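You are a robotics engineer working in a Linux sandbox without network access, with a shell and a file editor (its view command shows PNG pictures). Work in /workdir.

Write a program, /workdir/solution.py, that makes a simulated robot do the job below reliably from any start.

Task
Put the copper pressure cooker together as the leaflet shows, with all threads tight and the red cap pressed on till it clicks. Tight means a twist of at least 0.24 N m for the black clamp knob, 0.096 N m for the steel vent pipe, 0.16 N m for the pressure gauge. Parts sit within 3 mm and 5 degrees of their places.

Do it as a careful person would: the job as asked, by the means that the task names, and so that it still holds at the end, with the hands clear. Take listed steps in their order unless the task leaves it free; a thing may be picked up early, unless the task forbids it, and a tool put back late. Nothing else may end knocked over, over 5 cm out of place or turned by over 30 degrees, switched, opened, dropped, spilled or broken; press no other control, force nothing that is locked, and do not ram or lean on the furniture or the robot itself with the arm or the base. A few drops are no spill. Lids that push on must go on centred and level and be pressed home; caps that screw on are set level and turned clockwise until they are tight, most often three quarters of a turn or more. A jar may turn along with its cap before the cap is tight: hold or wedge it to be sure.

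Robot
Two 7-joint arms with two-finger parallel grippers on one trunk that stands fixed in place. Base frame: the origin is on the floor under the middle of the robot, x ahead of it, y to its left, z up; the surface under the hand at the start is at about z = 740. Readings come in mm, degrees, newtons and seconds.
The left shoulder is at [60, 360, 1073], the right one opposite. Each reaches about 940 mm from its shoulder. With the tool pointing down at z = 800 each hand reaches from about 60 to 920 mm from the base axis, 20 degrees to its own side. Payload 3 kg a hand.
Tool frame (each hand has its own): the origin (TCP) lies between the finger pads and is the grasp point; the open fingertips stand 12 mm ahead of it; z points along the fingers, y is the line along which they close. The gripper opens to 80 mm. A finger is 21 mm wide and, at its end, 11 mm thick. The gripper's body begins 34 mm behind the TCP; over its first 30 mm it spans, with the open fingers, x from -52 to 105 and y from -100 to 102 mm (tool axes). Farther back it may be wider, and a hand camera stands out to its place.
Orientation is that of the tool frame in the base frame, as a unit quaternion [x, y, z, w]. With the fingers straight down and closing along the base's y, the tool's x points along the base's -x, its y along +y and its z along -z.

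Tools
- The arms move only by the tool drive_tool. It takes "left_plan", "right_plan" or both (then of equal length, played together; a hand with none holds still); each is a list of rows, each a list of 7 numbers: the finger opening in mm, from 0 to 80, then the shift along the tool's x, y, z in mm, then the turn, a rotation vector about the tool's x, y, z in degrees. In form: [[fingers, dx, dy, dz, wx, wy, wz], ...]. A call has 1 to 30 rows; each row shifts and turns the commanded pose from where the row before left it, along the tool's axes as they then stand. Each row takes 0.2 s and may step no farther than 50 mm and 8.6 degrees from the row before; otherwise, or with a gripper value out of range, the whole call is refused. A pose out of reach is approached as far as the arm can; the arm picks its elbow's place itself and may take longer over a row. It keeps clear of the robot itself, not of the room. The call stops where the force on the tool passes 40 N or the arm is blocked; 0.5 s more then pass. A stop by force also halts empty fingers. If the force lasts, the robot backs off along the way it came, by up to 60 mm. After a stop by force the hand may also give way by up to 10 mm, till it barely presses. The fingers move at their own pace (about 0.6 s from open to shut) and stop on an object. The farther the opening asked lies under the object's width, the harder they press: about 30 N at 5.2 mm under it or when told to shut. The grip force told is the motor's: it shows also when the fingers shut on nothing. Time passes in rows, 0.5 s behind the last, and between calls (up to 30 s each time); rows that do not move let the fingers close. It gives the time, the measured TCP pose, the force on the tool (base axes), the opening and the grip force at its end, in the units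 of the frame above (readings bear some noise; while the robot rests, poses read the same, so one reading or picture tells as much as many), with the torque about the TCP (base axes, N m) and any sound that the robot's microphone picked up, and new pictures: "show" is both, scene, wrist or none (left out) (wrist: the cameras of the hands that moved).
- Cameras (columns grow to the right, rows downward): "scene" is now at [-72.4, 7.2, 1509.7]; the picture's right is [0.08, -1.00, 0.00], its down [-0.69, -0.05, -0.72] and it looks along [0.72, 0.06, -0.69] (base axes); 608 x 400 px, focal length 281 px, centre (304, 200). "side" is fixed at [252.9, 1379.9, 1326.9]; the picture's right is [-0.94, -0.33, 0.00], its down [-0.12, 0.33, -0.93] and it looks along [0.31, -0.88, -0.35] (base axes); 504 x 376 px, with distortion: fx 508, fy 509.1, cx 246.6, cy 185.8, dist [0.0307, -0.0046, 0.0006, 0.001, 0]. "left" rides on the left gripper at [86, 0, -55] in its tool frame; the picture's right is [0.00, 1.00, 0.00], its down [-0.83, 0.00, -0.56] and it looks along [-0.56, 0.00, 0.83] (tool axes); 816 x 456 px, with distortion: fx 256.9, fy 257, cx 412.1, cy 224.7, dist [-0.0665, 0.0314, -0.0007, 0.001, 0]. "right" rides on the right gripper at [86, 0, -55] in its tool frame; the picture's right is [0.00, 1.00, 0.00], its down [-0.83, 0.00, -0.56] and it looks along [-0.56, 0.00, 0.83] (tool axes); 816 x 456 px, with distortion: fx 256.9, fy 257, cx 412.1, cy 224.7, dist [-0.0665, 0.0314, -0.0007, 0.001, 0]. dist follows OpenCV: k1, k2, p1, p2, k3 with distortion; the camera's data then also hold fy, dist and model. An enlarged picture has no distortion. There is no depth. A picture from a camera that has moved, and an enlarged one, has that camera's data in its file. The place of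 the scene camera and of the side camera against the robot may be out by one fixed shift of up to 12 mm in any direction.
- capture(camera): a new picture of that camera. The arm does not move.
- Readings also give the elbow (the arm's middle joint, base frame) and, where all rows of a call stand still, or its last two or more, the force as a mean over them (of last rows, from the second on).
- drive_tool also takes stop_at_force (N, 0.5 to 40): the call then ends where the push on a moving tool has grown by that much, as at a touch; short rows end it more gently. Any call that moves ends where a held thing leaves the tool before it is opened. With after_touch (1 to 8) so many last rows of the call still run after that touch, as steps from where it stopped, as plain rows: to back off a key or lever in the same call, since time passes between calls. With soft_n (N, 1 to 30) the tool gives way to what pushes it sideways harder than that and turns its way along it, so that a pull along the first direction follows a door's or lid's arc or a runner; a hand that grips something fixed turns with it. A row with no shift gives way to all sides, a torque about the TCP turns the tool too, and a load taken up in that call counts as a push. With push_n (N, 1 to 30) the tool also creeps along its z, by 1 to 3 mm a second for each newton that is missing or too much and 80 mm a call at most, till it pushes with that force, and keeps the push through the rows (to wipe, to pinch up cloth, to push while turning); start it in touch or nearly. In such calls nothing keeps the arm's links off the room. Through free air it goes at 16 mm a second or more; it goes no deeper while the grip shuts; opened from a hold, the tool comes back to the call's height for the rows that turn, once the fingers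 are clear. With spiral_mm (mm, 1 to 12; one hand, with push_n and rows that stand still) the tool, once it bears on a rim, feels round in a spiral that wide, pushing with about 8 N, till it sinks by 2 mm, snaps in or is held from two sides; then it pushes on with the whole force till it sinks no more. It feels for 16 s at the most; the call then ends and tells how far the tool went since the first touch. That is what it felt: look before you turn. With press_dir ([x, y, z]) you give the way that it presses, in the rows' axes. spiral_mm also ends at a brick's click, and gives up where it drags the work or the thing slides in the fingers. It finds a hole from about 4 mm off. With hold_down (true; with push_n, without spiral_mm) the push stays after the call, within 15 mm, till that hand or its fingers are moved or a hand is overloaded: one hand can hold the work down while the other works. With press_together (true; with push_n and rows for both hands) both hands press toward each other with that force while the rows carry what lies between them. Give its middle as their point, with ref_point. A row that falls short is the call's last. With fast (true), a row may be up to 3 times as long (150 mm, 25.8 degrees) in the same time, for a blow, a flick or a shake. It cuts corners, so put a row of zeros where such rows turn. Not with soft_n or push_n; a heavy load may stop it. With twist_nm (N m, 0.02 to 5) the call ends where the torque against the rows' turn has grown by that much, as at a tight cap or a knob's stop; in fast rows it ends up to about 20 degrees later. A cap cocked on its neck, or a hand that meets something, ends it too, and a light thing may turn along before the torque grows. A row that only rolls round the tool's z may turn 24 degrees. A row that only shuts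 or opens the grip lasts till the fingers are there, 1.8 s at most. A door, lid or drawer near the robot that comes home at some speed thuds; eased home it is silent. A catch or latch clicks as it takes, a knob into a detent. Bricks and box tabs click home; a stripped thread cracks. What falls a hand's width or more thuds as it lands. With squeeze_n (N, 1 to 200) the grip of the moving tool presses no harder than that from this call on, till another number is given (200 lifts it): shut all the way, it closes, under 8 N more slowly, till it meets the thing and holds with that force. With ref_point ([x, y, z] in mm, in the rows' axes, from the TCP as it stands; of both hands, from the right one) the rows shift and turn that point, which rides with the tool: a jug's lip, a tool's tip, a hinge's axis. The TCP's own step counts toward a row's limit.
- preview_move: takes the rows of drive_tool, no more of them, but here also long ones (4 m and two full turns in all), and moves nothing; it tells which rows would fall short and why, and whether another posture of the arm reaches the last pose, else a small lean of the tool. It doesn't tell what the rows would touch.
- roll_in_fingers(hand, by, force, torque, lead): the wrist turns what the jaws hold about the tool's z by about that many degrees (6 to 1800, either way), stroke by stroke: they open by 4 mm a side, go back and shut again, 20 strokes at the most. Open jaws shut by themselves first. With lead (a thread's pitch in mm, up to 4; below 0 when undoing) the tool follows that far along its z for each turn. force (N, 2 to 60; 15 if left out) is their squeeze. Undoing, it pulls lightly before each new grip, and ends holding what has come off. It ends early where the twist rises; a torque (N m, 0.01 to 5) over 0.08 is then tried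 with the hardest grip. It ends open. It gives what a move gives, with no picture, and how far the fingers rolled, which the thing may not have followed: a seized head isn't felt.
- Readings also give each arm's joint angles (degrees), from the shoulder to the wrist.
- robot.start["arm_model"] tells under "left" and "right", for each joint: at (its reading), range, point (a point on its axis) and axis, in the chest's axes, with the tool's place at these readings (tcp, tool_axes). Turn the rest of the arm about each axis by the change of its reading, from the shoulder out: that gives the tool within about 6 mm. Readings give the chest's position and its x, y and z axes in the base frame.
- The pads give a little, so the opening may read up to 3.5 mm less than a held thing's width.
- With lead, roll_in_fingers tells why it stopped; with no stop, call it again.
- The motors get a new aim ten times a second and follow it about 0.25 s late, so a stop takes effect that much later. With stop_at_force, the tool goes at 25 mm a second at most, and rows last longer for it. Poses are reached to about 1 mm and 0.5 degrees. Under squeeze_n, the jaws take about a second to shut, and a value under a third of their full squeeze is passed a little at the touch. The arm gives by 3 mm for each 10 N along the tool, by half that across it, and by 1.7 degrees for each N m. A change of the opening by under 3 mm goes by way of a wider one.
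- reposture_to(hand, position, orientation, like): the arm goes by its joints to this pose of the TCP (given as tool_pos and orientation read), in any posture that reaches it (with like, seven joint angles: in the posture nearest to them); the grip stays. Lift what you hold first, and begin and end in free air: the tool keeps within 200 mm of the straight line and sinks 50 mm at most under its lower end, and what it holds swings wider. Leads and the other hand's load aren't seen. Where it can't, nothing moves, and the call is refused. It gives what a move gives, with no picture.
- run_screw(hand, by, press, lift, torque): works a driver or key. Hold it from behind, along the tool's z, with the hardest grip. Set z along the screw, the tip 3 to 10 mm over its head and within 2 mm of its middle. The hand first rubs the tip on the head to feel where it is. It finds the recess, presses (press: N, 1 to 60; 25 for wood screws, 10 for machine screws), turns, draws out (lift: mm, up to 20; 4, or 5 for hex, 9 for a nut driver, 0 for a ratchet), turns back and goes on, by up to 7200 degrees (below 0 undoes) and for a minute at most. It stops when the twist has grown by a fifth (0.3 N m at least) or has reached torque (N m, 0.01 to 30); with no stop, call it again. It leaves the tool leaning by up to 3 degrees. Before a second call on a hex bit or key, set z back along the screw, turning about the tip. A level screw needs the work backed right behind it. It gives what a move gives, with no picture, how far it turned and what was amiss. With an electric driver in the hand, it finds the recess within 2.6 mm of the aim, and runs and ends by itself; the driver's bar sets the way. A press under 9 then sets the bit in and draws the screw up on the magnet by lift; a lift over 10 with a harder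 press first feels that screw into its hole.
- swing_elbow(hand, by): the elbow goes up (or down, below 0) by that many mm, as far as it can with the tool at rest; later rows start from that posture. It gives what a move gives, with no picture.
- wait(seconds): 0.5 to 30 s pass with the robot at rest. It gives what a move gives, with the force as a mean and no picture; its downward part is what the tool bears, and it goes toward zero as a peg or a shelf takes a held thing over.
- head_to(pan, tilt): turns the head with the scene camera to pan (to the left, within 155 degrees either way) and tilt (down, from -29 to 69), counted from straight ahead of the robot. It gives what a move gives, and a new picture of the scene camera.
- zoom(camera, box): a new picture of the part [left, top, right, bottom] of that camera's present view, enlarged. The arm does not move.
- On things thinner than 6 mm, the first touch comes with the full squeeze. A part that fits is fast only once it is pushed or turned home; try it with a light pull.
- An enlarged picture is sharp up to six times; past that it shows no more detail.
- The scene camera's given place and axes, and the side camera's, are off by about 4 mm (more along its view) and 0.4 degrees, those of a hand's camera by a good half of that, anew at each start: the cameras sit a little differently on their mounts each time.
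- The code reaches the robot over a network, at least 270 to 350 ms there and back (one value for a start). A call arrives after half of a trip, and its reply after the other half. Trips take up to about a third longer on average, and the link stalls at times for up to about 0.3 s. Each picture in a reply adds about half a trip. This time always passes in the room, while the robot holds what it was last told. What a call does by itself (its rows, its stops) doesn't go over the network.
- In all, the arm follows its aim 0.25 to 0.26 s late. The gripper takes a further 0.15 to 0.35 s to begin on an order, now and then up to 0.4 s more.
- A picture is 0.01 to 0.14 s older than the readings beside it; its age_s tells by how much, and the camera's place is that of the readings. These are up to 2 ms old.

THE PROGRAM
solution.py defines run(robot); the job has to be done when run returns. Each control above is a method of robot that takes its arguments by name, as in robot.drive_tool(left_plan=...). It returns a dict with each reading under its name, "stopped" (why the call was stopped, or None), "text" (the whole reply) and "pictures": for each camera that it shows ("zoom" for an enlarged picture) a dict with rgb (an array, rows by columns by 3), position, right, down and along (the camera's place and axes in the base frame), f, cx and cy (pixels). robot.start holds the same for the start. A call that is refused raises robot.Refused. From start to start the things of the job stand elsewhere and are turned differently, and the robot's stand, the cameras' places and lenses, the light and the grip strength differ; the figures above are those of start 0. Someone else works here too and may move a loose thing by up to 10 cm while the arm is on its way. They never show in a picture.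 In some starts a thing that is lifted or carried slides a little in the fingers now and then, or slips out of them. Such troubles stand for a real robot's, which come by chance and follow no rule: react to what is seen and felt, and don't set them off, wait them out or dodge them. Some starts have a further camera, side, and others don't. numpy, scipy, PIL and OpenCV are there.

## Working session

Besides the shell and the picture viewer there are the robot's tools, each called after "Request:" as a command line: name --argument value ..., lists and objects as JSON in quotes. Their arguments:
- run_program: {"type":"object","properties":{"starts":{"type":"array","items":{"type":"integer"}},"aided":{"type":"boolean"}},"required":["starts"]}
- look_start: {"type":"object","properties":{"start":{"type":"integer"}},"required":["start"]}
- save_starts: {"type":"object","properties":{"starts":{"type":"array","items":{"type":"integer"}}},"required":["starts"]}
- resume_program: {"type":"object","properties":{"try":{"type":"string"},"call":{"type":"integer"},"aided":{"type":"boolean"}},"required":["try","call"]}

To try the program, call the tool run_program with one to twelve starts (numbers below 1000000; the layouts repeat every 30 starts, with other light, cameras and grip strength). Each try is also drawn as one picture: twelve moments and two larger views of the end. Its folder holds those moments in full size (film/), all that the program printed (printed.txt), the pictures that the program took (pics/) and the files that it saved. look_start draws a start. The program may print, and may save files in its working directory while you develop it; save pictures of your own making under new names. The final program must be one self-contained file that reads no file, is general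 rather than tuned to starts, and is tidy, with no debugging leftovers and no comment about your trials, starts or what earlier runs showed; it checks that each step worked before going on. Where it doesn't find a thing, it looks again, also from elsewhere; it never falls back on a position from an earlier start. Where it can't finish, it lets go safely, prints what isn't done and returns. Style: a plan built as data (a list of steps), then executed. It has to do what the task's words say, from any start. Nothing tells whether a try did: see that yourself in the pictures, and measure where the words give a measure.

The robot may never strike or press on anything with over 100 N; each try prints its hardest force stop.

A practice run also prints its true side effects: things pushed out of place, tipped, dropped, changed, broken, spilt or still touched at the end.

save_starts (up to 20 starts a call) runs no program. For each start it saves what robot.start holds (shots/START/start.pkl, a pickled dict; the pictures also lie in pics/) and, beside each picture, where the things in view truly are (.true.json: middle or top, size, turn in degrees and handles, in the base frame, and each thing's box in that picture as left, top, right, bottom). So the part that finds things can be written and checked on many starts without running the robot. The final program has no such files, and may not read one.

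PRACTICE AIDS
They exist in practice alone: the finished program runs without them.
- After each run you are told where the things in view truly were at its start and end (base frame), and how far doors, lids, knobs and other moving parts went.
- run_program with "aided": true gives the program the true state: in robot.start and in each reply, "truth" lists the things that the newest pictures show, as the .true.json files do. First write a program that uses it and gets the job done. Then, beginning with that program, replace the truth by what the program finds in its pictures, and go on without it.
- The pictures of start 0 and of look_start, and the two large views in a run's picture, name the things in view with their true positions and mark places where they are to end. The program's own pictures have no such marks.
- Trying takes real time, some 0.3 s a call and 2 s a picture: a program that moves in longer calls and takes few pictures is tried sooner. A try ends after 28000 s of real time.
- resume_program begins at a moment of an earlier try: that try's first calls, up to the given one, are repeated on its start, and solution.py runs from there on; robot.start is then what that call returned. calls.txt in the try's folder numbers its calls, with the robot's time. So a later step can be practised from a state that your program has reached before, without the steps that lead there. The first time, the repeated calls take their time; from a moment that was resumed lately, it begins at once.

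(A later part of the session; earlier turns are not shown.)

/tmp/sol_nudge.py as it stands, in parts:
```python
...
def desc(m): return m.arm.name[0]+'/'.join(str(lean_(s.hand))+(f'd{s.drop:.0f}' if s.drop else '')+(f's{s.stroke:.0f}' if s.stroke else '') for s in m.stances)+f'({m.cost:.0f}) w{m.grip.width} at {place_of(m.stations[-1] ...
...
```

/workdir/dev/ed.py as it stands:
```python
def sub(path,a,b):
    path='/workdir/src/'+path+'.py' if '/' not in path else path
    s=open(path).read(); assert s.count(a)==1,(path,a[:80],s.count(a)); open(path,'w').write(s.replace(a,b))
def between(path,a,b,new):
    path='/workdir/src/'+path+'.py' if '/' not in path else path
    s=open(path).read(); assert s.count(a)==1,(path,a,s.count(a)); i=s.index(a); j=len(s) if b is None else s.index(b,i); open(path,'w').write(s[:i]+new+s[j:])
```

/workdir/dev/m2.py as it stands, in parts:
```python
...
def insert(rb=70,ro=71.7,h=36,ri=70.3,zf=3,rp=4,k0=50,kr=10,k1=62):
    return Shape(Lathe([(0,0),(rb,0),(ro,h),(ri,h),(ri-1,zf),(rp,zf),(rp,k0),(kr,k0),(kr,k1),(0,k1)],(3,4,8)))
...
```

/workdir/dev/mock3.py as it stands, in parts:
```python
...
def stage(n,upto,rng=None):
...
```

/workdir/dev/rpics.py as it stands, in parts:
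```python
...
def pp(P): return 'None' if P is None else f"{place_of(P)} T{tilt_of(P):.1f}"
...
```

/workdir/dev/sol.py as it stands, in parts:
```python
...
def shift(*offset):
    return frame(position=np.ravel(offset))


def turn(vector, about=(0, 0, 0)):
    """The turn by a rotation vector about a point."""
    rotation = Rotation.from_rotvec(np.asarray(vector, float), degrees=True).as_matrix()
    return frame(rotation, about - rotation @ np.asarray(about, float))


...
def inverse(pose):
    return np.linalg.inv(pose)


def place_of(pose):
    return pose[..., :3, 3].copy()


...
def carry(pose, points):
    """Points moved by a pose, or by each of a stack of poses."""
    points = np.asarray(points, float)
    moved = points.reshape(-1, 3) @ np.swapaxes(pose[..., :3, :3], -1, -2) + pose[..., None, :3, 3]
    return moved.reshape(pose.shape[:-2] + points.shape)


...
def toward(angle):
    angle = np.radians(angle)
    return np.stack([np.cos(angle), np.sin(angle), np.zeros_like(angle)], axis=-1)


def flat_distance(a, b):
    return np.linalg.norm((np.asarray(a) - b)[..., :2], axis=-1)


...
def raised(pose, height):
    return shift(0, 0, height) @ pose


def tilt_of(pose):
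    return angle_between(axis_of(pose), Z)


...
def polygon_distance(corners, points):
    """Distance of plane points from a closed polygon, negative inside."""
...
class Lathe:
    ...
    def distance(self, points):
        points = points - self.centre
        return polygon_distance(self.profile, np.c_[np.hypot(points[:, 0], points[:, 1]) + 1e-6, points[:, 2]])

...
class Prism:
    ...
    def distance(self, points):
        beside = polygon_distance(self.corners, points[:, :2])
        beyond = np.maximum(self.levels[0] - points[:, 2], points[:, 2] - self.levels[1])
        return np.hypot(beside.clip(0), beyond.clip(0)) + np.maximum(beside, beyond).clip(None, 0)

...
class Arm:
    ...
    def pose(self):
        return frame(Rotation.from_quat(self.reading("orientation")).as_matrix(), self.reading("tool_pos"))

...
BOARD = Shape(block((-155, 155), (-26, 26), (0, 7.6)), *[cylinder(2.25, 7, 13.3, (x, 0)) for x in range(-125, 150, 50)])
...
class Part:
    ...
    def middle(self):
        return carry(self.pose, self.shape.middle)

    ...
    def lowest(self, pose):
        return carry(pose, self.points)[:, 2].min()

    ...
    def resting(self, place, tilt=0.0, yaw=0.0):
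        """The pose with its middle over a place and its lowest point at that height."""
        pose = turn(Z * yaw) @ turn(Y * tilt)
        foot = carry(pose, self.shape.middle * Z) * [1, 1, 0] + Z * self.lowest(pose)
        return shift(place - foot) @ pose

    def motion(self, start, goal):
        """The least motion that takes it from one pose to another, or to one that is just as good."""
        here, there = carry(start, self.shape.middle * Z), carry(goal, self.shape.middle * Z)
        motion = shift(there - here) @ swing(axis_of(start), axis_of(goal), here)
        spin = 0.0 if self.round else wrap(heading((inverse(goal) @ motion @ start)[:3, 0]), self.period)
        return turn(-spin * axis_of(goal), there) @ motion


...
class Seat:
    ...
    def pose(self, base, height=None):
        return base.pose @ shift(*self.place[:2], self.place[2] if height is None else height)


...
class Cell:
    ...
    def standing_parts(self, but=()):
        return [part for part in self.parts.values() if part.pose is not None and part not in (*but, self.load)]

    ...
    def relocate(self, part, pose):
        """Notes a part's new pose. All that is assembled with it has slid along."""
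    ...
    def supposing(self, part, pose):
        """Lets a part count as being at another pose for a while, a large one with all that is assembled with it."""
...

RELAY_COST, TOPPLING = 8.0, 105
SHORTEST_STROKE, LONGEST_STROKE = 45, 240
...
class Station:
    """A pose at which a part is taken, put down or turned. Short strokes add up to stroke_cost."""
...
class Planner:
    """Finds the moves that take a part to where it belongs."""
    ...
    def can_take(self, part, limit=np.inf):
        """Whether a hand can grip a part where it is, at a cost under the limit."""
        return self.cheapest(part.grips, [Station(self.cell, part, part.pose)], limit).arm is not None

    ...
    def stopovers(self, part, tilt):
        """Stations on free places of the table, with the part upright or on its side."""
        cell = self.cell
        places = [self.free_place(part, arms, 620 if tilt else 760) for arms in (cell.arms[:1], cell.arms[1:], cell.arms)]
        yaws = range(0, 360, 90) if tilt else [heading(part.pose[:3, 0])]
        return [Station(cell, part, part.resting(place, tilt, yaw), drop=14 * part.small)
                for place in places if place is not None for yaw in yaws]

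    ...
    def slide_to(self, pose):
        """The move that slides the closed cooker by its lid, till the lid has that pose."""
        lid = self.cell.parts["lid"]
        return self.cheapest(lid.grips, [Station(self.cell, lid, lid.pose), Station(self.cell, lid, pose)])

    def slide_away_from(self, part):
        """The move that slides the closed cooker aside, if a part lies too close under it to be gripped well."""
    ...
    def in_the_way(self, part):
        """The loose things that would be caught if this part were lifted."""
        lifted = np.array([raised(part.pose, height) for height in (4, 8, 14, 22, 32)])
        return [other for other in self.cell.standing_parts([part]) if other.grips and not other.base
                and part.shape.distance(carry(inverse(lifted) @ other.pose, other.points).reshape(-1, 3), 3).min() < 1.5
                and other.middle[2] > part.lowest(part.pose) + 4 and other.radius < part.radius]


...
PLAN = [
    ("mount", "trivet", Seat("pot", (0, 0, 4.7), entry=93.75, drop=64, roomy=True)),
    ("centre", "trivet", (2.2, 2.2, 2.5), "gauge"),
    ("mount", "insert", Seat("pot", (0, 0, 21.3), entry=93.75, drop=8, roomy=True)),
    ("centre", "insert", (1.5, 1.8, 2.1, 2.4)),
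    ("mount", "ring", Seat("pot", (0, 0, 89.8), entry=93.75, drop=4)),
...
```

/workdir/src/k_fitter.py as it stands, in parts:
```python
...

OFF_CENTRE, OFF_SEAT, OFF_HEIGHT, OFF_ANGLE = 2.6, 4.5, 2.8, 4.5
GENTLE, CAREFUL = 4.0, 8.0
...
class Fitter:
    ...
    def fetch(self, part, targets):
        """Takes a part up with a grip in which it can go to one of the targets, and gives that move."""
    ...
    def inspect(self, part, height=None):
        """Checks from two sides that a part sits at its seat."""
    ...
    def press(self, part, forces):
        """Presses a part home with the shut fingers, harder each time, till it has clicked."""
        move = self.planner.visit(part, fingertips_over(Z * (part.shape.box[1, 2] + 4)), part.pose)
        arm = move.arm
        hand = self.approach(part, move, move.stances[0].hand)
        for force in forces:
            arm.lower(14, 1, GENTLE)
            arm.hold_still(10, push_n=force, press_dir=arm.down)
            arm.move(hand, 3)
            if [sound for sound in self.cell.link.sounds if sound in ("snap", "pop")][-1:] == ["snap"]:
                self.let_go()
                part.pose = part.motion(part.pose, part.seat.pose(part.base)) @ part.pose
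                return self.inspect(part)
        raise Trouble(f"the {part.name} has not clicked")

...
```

View /tmp/c119.png

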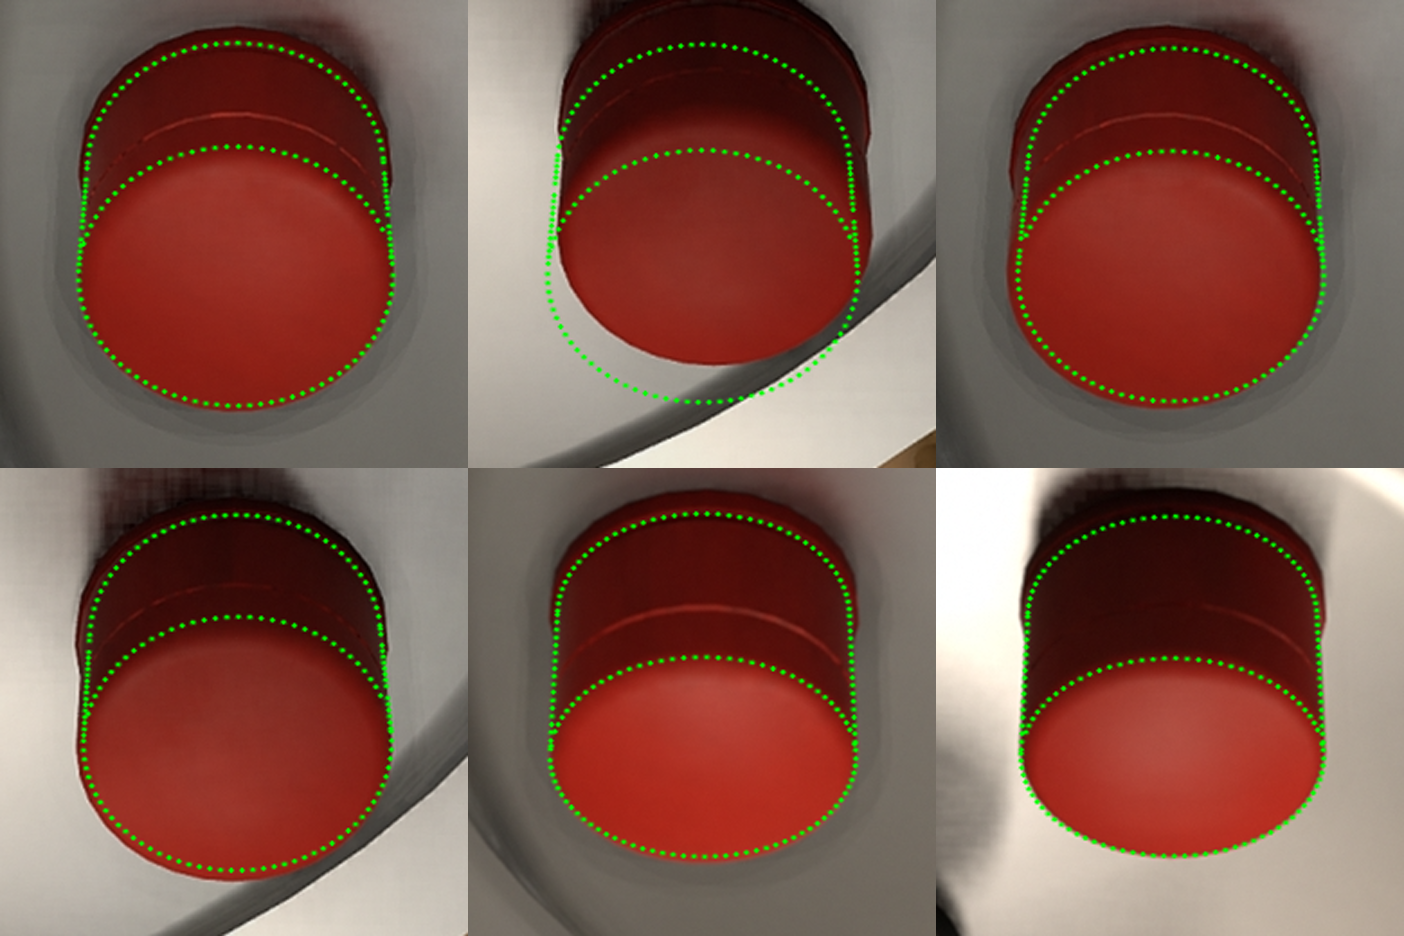

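```bash
cd /workdir/dev; cat ed.py; cat build.sh; cat > e13.py <<'E'
from ed import *
sub('j_planner','''        """The loose things that would be caught if this part were lifted."""
        lifted = np.array([raised(part.pose, height) for height in (4, 8, 14, 22, 32)])
        return [other for other in self.cell.standing_parts([part]) if other.grips and not other.base
                and part.shape.distance(carry(inverse(lifted) @ other.pose, other.points).reshape(-1, 3), 3).min() < 1.5
                and other.middle[2] > part.lowest(part.pose) + 4 and other.radius < part.radius]
''','''        """The loose things that would be caught if this part were lifted, or else one that keeps the hands from it."""
        loose = [other for other in self.cell.standing_parts([part]) if other.grips and not other.base]
        lifted = np.array([raised(part.pose, height) for height in (4, 8, 14, 22, 32)])
        caught = [other for other in loose if other.middle[2] > part.lowest(part.pose) + 4 and other.radius < part.radius
                  and part.shape.distance(carry(inverse(lifted) @ other.pose, other.points).reshape(-1, 3), 3).min() < 1.5]
        if caught or self.can_take(part):
            return caught
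        for other in sorted(loose, key=lambda other: flat_distance(other.middle, part.middle))[:3]:
            with self.cell.supposing(other, None) if other.small else contextlib.nullcontext():
                freed = other.small and self.can_take(part)
            if freed and self.can_take(other):
                return [other]
        return []
''')
E
echo; grep -h -B3 -A1 "left the tool" ../runs/0{27,29,30,32,33,36,37,38,41}*/log.txt | grep -E "left the tool|hold|move" | cut -c1-170
```

```text
def sub(path,a,b):
    path='/workdir/src/'+path+'.py' if '/' not in path else path
    s=open(path).read(); assert s.count(a)==1,(path,a[:80],s.count(a)); open(path,'w').write(s.replace(a,b))
def between(path,a,b,new):
    path='/workdir/src/'+path+'.py' if '/' not in path else path
    s=open(path).read(); assert s.count(a)==1,(path,a,s.count(a)); i=s.index(a); j=len(s) if b is None else s.index(b,i); open(path,'w').write(s[:i]+new+s[j:])
#!/bin/bash
# build.sh [experiment.py]: solution.py from src, with an experiment appended if given
cd /workdir; cat src/*.py > dev/sol.py; cat src/*.py "$@" > solution.py; python3 -m py_compile solution.py

[1355s c616 cpu213]   hold vent pipe  d[-0.3  0.5 -0.6] r[-0.  -0.5 -0. ] s0.81 w18.9
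[1359s c617 cpu214]    ! drive_tool ['stopped in row 9 (left hand): the held thing left the tool; the commanded pose is now the measured one']
[367s c128 cpu159]    ! drive_tool ['stopped in row 7 (left hand): the held thing left the tool; the commanded pose is now the measured one']
[558s c208 cpu229]   hold ring  d[-0.  -0.4 -0.1] r[-0.  -0.2  0. ] s0.91 w8.7
[562s c209 cpu229]    ! drive_tool ['heard: thud', 'stopped in row 10 (left hand): the held thing left the tool; the commanded pose is now the measured one']
[635s c241 cpu245]   hold ring  d[ 0.9  0.2 -0.1] r[0. 0. 0.] s0.79 w8.0
[639s c242 cpu245]    ! drive_tool ['stopped in row 10 (left hand): the held thing left the tool; the commanded pose is now the measured one']
[251s c79 cpu151]   hold trivet  d[0.1 0.2 0.1] r[ 0.1 -1.2  0.4] s0.72 w1.8
[256s c80 cpu151]    ! drive_tool ['stopped in row 16 (left hand): the held thing left the tool; the commanded pose is now the measured one']
[236s c71 cpu147]   hold trivet  d[-0.   0.3 -1.4] r[ 0.1  0.1 -0.1] s0.67 w1.9
[239s c72 cpu147]    ! drive_tool ['stopped in row 10 (left hand): the held thing left the tool; the commanded pose is now the measured one']
[430s c163 cpu160]    ! drive_tool ['stopped in row 30 (right hand): the held thing left the tool; the commanded pose is now the measured one']
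[248s c71 cpu153]    ! drive_tool ['stopped in row 7 (left hand): the held thing left the tool; the commanded pose is now the measured one']
[728s c402 cpu105]    ! drive_tool ['stopped in row 7 (left hand): the held thing left the tool; the commanded pose is now the measured one']
[922s c503 cpu137]    ! drive_tool ['stopped in row 7 (left hand): the held thing left the tool; the commanded pose is now the measured one']
[356s c135 cpu137]   hold insert  d[0.  0.4 0.1] r[-0.   0.1  0. ] s0.74 w19.4
[359s c136 cpu137]    ! drive_tool ['stopped in row 7 (right hand): the held thing left the tool; the commanded pose is now the measured one']
[242s c85 cpu97]   hold trivet  d[-0.   0.1  4. ] r[0.2 0.  0.2] s0.65 w23.7
[248s c86 cpu98]    ! drive_tool ['heard: thud', 'stopped in row 19 (left hand): the held thing left the tool; the commanded pose is now the measured one']
[209s c66 cpu143]   hold trivet  d[12.4 -0.2 27.8] r[ 0.6 21.5 -0.7] s0.48 w0.0
[212s c67 cpu143]    ! drive_tool ['stopped in row 1 (left hand): the held thing left the tool; the commanded pose is now the measured one']
[1501s c667 cpu418]   hold vent pipe  d[-0.4 -0.1 -0.1] r[-0.  -0.5 -0. ] s0.74 w17.5
[1505s c668 cpu418]    ! drive_tool ['stopped in row 10 (left hand): the held thing left the tool; the commanded pose is now the measured one']
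[1607s c717 cpu432]   hold vent pipe  d[-0.3 -0.5 -0.3] r[ 0.1 -0.5  0. ] s0.79 w18.4
[1611s c718 cpu432]    ! drive_tool ['heard: thud', 'stopped in row 10 (left hand): the held thing left the tool; the commanded pose is now the measured one']
[213s c71 cpu141]    ! drive_tool ['stopped in row 7 (left hand): the held thing left the tool; the commanded pose is now the measured one']
[678s c280 cpu318]   hold lid  d[-0.   0.1 -0. ] r[-0.  -0.1  0. ] s0.76 w31.6
[682s c281 cpu318]    ! drive_tool ['stopped in row 8 (right hand): the held thing left the tool; the commanded pose is now the measured one']
```

```bash
cd /workdir/dev; cat > e13.py <<'E'
from ed import *
between('j_planner','''        """The loose things that would be caught if this part were lifted."""''',None,'''        """The loose things that would be caught if this part were lifted, or else a small one that keeps the hands from it."""
        loose = [other for other in self.cell.standing_parts([part]) if other.grips and not other.base]
        lifted = np.array([raised(part.pose, height) for height in (4, 8, 14, 22, 32)])
        caught = [other for other in loose if other.middle[2] > part.lowest(part.pose) + 4 and other.radius < part.radius
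                  and part.shape.distance(carry(inverse(lifted) @ other.pose, other.points).reshape(-1, 3), 3).min() < 1.5]
        if caught or self.can_take(part):
            return caught
        for other in loose:
            if other.small and flat_distance(other.middle, part.middle) < NEIGHBOURING and self.can_take(other):
                with self.cell.supposing(other, None):
                    if self.can_take(part):
                        return [other]
        return []
''')
sub('j_planner','RELAY_COST, TOPPLING = 8.0, 105','RELAY_COST, TOPPLING, NEIGHBOURING = 8.0, 105, 130')
sub('k_fitter','''        """Presses a part home with the shut fingers, harder each time, till it has clicked."""''',
'''        """Presses a part home with the shut fingers, harder each time, till it has clicked.

        Its foot then blends with the collar under it, so the last look tells its slant only roughly.
        """''')
sub('k_fitter','''                part.pose = part.motion(part.pose, part.seat.pose(part.base)) @ part.pose
                return self.inspect(part)
''','''                part.pose = part.motion(part.pose, part.seat.pose(part.base)) @ part.pose
                return self.inspect(part, part.seat.place[2])
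''')
sub('k_fitter','OFF_ANGLE = 2.6, 4.5, 2.8, 4.5','OFF_ANGLE = 2.6, 4.5, 2.8, 4.0')
E
PYTHONPATH=. python3 e13.py && ./build.sh && cat > t118c.py <<'E'
from rpics import *
from mock3 import stage
cell,part,seat=stage(28,'cap'); part.pose=turn(toward(90)*3.8,place_of(part.pose))@part.pose@turn(Z*8); pl=Planner(cell); out=[]; t=time.process_time()
fetch(cell,pl,part,[Station(cell,part,seat.pose(cell.parts[seat.base],seat.rest),seat.drop,0)],out); print(out,time.process_time()-t, pp(cell.parts['gauge'].pose))
E
python3 t118c.py
```

```text
['[aside gauge', 'l0/0(0)', ']', 'r4/0(2)'] 9.377111753000001 [738. 228. 740.] T0.0
```

```bash
cd /workdir/dev; cat mock2.py; ls; grep -h "not where it was" -A22 ../runs/0{29,30,32,33,38,41}*/log.txt | grep -E "not where|  id |large (trivet|insert|ring|lid)" | cut -c1-150 | head -40
```

```text
# dead zone cases, offline
import sys; sys.path.insert(0,'/workdir/dev')
from mock import *
def case(n,name,rel,tilt,yaw):
    c=setup(n); pl=Planner(c); pot=c.parts['pot']; lid=c.parts['lid']; out=[]
    for a,nm,*s in PLAN:
        if a=='mount':
            if nm==name: seat=s[0]; break
            p=c.parts[nm]; p.base,p.seat=c.parts[s[0].base],s[0]; p.pose=s[0].pose(p.base)
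    p=c.parts[name]; p.pose=p.resting(place_of(pot.pose)+[*rel,0],tilt,yaw); t=time.process_time()
    m=pl.slide_away_from(p)
    try:
        if m:
            out.append('slide '+desc(m)+str(place_of(m.stations[1].pose)-place_of(lid.pose))); c.vacated=lid.pose; c.relocate(lid,m.stations[1].pose)
            p.pose=fetch(c,pl,p,pl.stopovers(p,0),out).stations[1].pose; out.append(f'put {p.middle[:2]-place_of(c.vacated)[:2]}')
            b=pl.slide_to(c.vacated); out.append('back '+desc(b)); c.relocate(lid,c.vacated); c.vacated=None
        fetch(c,pl,p,[Station(c,p,seat.pose(c.parts[seat.base],seat.rest),seat.drop,3.0 if seat.thread else 0.0)],out)
    except Trouble as e: out.append('!!'+str(e))
    print(n,place_of(pot.pose)[:2],name,rel,tilt,f'{time.process_time()-t:.0f}s',*out,flush=True)
cases=[(3,"gauge",(-80,70),74,40),(1,"vent pipe",(-90,-30),0,0),(14,"cap",(10,-100),0,0),(7,"gauge",(-100,0),0,0),(6,"first knob",(-30,100),0,0),(2,"weight",(-86,-40),0,0)]
for c in cases[int(sys.argv[1])::2]: case(*c)
askew.py
big6.pkl
build.sh
cal0.py
cal1.py
cal2.py
cal3.py
cases.txt
centre.py
data.py
drop.py
droptest.py
e1.py
e10.py
e11.py
e12.py
e13.py
e14.py
e15.py
e2.py
e3.py
e4.py
e5.py
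e6.py
e7.py
e8.py
e9.py
ed.py
final_v1.py
final_v2.py
fing.py
fing2.py
flines.pkl
fpts.pkl
lib0.py
lm.py
m1.py
m2.py
m3.py
meas.py
merits.py
merits2.py
mock.py
mock2.py
mock3.py
mont.py
mounts.pkl
nudge.py
off.py
offs.py
offs2.py
p1.py
p2.py
p3.py
p4.py
p5.py
p6.py
pr.sh
r1.py
res.py
rhold.py
rid.py
rpics.py
ryaw.py
sol.py
sol_029.py
spy.py
t1.py
t118.py
t118b.py
t118c.py
t119.py
t2.py
t3.py
t4.py
t5.py
t6.py
tmp1.py
touch.py
tune.py
util.py
x.py
x_rim.py
[214s c57 cpu139]   TROUBLE the trivet is not where it was
[249s c77 cpu141]   large ring [751.5 483.1 739.7] T0.1 y0.0
[249s c77 cpu142]   large lid [ 701.9 -265.3  740. ] T0.2 y127.3
[249s c77 cpu143]   large insert [883.2 -62.1 740.4] T0.2 y0.0
[249s c77 cpu145]   large trivet [788.7 336.1 739.7] T0.1 y-41.8
[852s c368 cpu240]   TROUBLE the second knob is not where it was
[887s c388 cpu241]   large lid [775.6 -29.6 834.6] T0.4 y-89.8
[907s c394 cpu253]   id [777.5 270.  740. ] second knob [772.  271.2 740.5] T0.0 y34.4 mid [772.  271.2 749.8] s0.69 tone 0.4  TRUE second knob [772.0
[798s c350 cpu228]   TROUBLE the second knob is not where it was
[834s c372 cpu229]   large lid [741.1   3.9 833.9] T0.2 y-90.4
[853s c377 cpu242]   id [650.  217.5 740. ] second knob [649.8 218.4 740.5] T0.0 y19.0 mid [649.8 218.4 749.8] s0.60 tone 0.7  TRUE second knob [649.0
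[623s c271 cpu200]   TROUBLE the first knob is not where it was
[658s c292 cpu201]   large lid [740.9 146.1 834. ] T0.2 y-89.0
[676s c297 cpu212]   id [737.5 507.5 740. ] first knob [732.2 498.4 739.9] T0.0 y53.8 mid [732.2 498.4 749.2] s0.67 tone 0.3  TRUE first knob [732.0, 
[691s c302 cpu218]   id [660. 325. 740.] second knob [658.1 322.8 739.8] T0.0 y55.0 mid [658.1 322.8 749.1] s0.65 tone 0.4  TRUE second knob [658.0, 3
[331s c105 cpu184]   TROUBLE the trivet is not where it was
[365s c127 cpu186]   large ring [741.2 298.3 740.3] T0.2 y0.0
[365s c127 cpu187]   large lid [ 728.5 -315.3  739.4] T0.3 y-22.4
[365s c127 cpu187]   large insert [ 920.7 -199.7  739.4] T0.3 y0.0
[365s c127 cpu187]   large trivet [796.  186.9 740.2] T0.2 y-6.9
[401s c131 cpu212]   TROUBLE the trivet is not where it was
[439s c155 cpu213]   large ring [741.2 298.2 740.1] T0.2 y0.0
[439s c155 cpu214]   large lid [ 728.7 -315.7  739.8] T0.4 y-22.7
[439s c155 cpu214]   large insert [ 920.7 -199.8  739.3] T0.3 y0.0
[439s c155 cpu214]   large trivet [795.5 186.8 740.4] T0.2 y-6.8
[477s c158 cpu245]   TROUBLE the trivet is not where it was
[512s c180 cpu246]   large ring [741.1 298.2 740.7] T0.3 y0.0
[512s c180 cpu247]   large lid [ 728.6 -315.4  739.5] T0.3 y-22.6
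[512s c180 cpu247]   large insert [ 921.2 -200.   739.1] T0.5 y0.1
[512s c180 cpu247]   large trivet [795.  187.4 740.5] T0.3 y-6.2
[552s c184 cpu295]   TROUBLE the trivet is not where it was
[589s c207 cpu297]   large ring [741.1 298.3 740.4] T0.2 y-0.0
[589s c207 cpu297]   large lid [ 728.7 -315.8  739.7] T0.3 y-22.7
[589s c207 cpu298]   large insert [ 921.1 -200.1  738.9] T0.6 y0.1
[589s c207 cpu298]   large trivet [795.2 187.  740.8] T0.3 y-6.6
[627s c210 cpu340]   TROUBLE the trivet is not where it was
[464s c178 cpu167]   TROUBLE the ring is not where it was
[500s c200 cpu171]   large ring [769.8 279.9 740.4] T0.2 y0.0
[500s c200 cpu171]   large lid [ 694.7 -375.3  740.4] T0.1 y-22.5
[220s c62 cpu147]   TROUBLE the trivet is not where it was
```

```bash
cd /workdir/dev; cat > mock4.py <<'E'
import os; os.environ['OMP_NUM_THREADS']=os.environ['OPENBLAS_NUM_THREADS']='1'
import sys; sys.path.insert(0,'/workdir/dev')
from mock3 import *
ORDER=[nm for a,nm,*s in PLAN if a=='mount']
def case(seed):
    rng=np.random.default_rng(seed); n=int(rng.integers(30)); name=ORDER[int(rng.integers(len(ORDER)))]
    c,p,seat=stage(n,name,rng); pl=Planner(c); lid=c.parts['lid']; out=[]; t=time.process_time(); old=p.middle
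    if p.pose[2,3]>744 and p.small and tilt_of(p.pose)<3 and BOARD.distance(carry(inverse(c.parts['board'].pose),[p.middle]),25)[0]<20 and rng.random()<.5: pass
    for _ in range(200):
        d=rng.uniform(40,100)*toward(rng.uniform(0,360)); P=p.resting(np.r_[(old+d)[:2],740],0,rng.uniform(0,360)); P=shift(np.r_[(old+d)[:2],0]-carry(P,p.shape.middle)*[1,1,0])@P
        pts=carry(P,p.points); others=[o for o in c.standing_parts([p])]
        if polygon_distance(c.table_top.corners,pts[:,:2]).max()<-10 and min(cKDTree(carry(o.pose,o.points)[:,:2]).query(pts[:,:2])[0].min() for o in others)>9 and all(flat_distance(o.middle,carry(P,p.shape.middle))>40 for o in others): break
    else: return
    p.pose=P
    try:
        m=pl.slide_away_from(p)
        if m:
            out.append('slide '+desc(m)); c.vacated=lid.pose; c.relocate(lid,m.stations[1].pose)
            p.pose=fetch(c,pl,p,pl.stopovers(p,0),out).stations[1].pose
            b=pl.slide_to(c.vacated); out.append('back '+desc(b)); c.relocate(lid,c.vacated); c.vacated=None
        fetch(c,pl,p,[Station(c,p,seat.pose(c.parts[seat.base],seat.rest),seat.drop,3.0 if seat.thread else 0.0)],out)
    except Trouble as e: out.append('!!'+str(e))
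    print(seed,n,name,'pot',place_of(c.parts['pot'].pose)[:2],'from',old[:2],'to',carry(P,p.shape.middle)[:2],f'{time.process_time()-t:.0f}s',*out,flush=True)
if __name__=='__main__':
    for seed in range(int(sys.argv[1]),int(sys.argv[2])): case(seed)
E
(timeout 560 python3 mock4.py 1 400 > /tmp/m4a.txt 2>&1 &) ; timeout 560 python3 mock4.py 1001 1400 > /tmp/m4b.txt 2>&1; cat /tmp/m4a.txt /tmp/m4b.txt | wc -l; cat /tmp/m4a.txt /tmp/m4b.txt | grep -E '!!|slide|aside|>|Error' | cut -c1-200
```

```text
73
3 24 trivet pot [735.  76.] from [871. 297.] to [860. 257.] 71s l8/8(4) >[810. 276.]T0 l0/0d42(57)
4 21 weight pot [740. -63.] from [592. -65.] to [643.  -2.] 8s slide r8/8(1) l0/0(0) back r8/8(1) l0/0(0)
11 4 insert pot [779.  42.] from [ 921. -130.] to [928. -55.] 4s !!no hand can move the insert from where it is
27 0 vent pipe pot [742. 148.] from [597. 198.] to [642. 226.] 16s slide l8/8(1) l0/0(1) back l8/8(1) l0/0s105(3)
34 1 trivet pot [737.   9.] from [855. 217.] to [845. 161.] 90s l16/16(11) >[810. 468.]T0 l0/0d42(57)
37 4 cap pot [775.  37.] from [593. 129.] to [679. 110.] 19s slide l25/25(3) l0/0(1) back l25/25(3) l0/0(1)
38 7 first knob pot [776. -30.] from [629.  95.] to [692.  58.] 18s slide r16/16(2) l0/0(0) back r16/16(2) l0/0s165(1)
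40 16 cap pot [774. -33.] from [ 629. -106.] to [ 675. -112.] 20s slide l25/25(3) r8/8(3) back r25/25(3) r0/0(1)
42 2 cap pot [774. -29.] from [ 626. -104.] to [ 678. -101.] 21s slide l25/25(3) l0/0(2) back l25/25(3) l8/8(3)
46 15 weight pot [742. 145.] from [593. 172.] to [651. 221.] 10s slide l8/8(1) l0/0(0) back l8/8(1) l0/0(0)
47 2 cap pot [776. -35.] from [ 626. -103.] to [ 680. -141.] 43s [aside gauge r0/0(0) ] r16/16(4)
1003 8 insert pot [740. 143.] from [885. -24.] to [909. -62.] 6s r45/45(10) >[822. -48.]T0 r25/25(4)
1004 21 trivet pot [740. -66.] from [885. 149.] to [929. 159.] 79s l25/25(11) >[810. 468.]T0 l8/8d46(69)
1005 12 trivet pot [740. 145.] from [837. 393.] to [861. 305.] 67s l0/0(6) >[834. 324.]T0 l0/0d42(58)
1007 1 trivet pot [737.   4.] from [855. 217.] to [873. 276.] 70s l0/0(5) >[810. 468.]T0 l0/0d42(57)
1010 20 trivet pot [741.  75.] from [864. 298.] to [910. 305.] 132s l8/8(9) >[810. 492.]T0 l0/0d42(57)
```

```bash
cd /workdir; dev/build.sh; diff dev/final_v2.py solution.py; awk 'length>130' solution.py | wc -l; cp solution.py dev/final_v3.py
```

```text
1596c1596
< RELAY_COST, TOPPLING = 8.0, 105
---
> RELAY_COST, TOPPLING, NEIGHBOURING = 8.0, 105, 130
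1756c1756,1757
<         """The loose things that would be caught if this part were lifted."""
---
>         """The loose things that would be caught if this part were lifted, or else a small one that keeps the hands from it."""
>         loose = [other for other in self.cell.standing_parts([part]) if other.grips and not other.base]
1758,1760c1759,1768
<         return [other for other in self.cell.standing_parts([part]) if other.grips and not other.base
<                 and part.shape.distance(carry(inverse(lifted) @ other.pose, other.points).reshape(-1, 3), 3).min() < 1.5
<                 and other.middle[2] > part.lowest(part.pose) + 4 and other.radius < part.radius]
---
>         caught = [other for other in loose if other.middle[2] > part.lowest(part.pose) + 4 and other.radius < part.radius
>                   and part.shape.distance(carry(inverse(lifted) @ other.pose, other.points).reshape(-1, 3), 3).min() < 1.5]
>         if caught or self.can_take(part):
>             return caught
>         for other in loose:
>             if other.small and flat_distance(other.middle, part.middle) < NEIGHBOURING and self.can_take(other):
>                 with self.cell.supposing(other, None):
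>                     if self.can_take(part):
>                         return [other]
>         return []
1767c1775
< OFF_CENTRE, OFF_SEAT, OFF_HEIGHT, OFF_ANGLE = 2.6, 4.5, 2.8, 4.5
---
> OFF_CENTRE, OFF_SEAT, OFF_HEIGHT, OFF_ANGLE = 2.6, 4.5, 2.8, 4.0
2114c2122,2125
<         """Presses a part home with the shut fingers, harder each time, till it has clicked."""
---
>         """Presses a part home with the shut fingers, harder each time, till it has clicked.
> 
>         Its foot then blends with the collar under it, so the last look tells its slant only roughly.
>         """
2125c2136
<                 return self.inspect(part)
---
>                 return self.inspect(part, part.seat.place[2])
0
```

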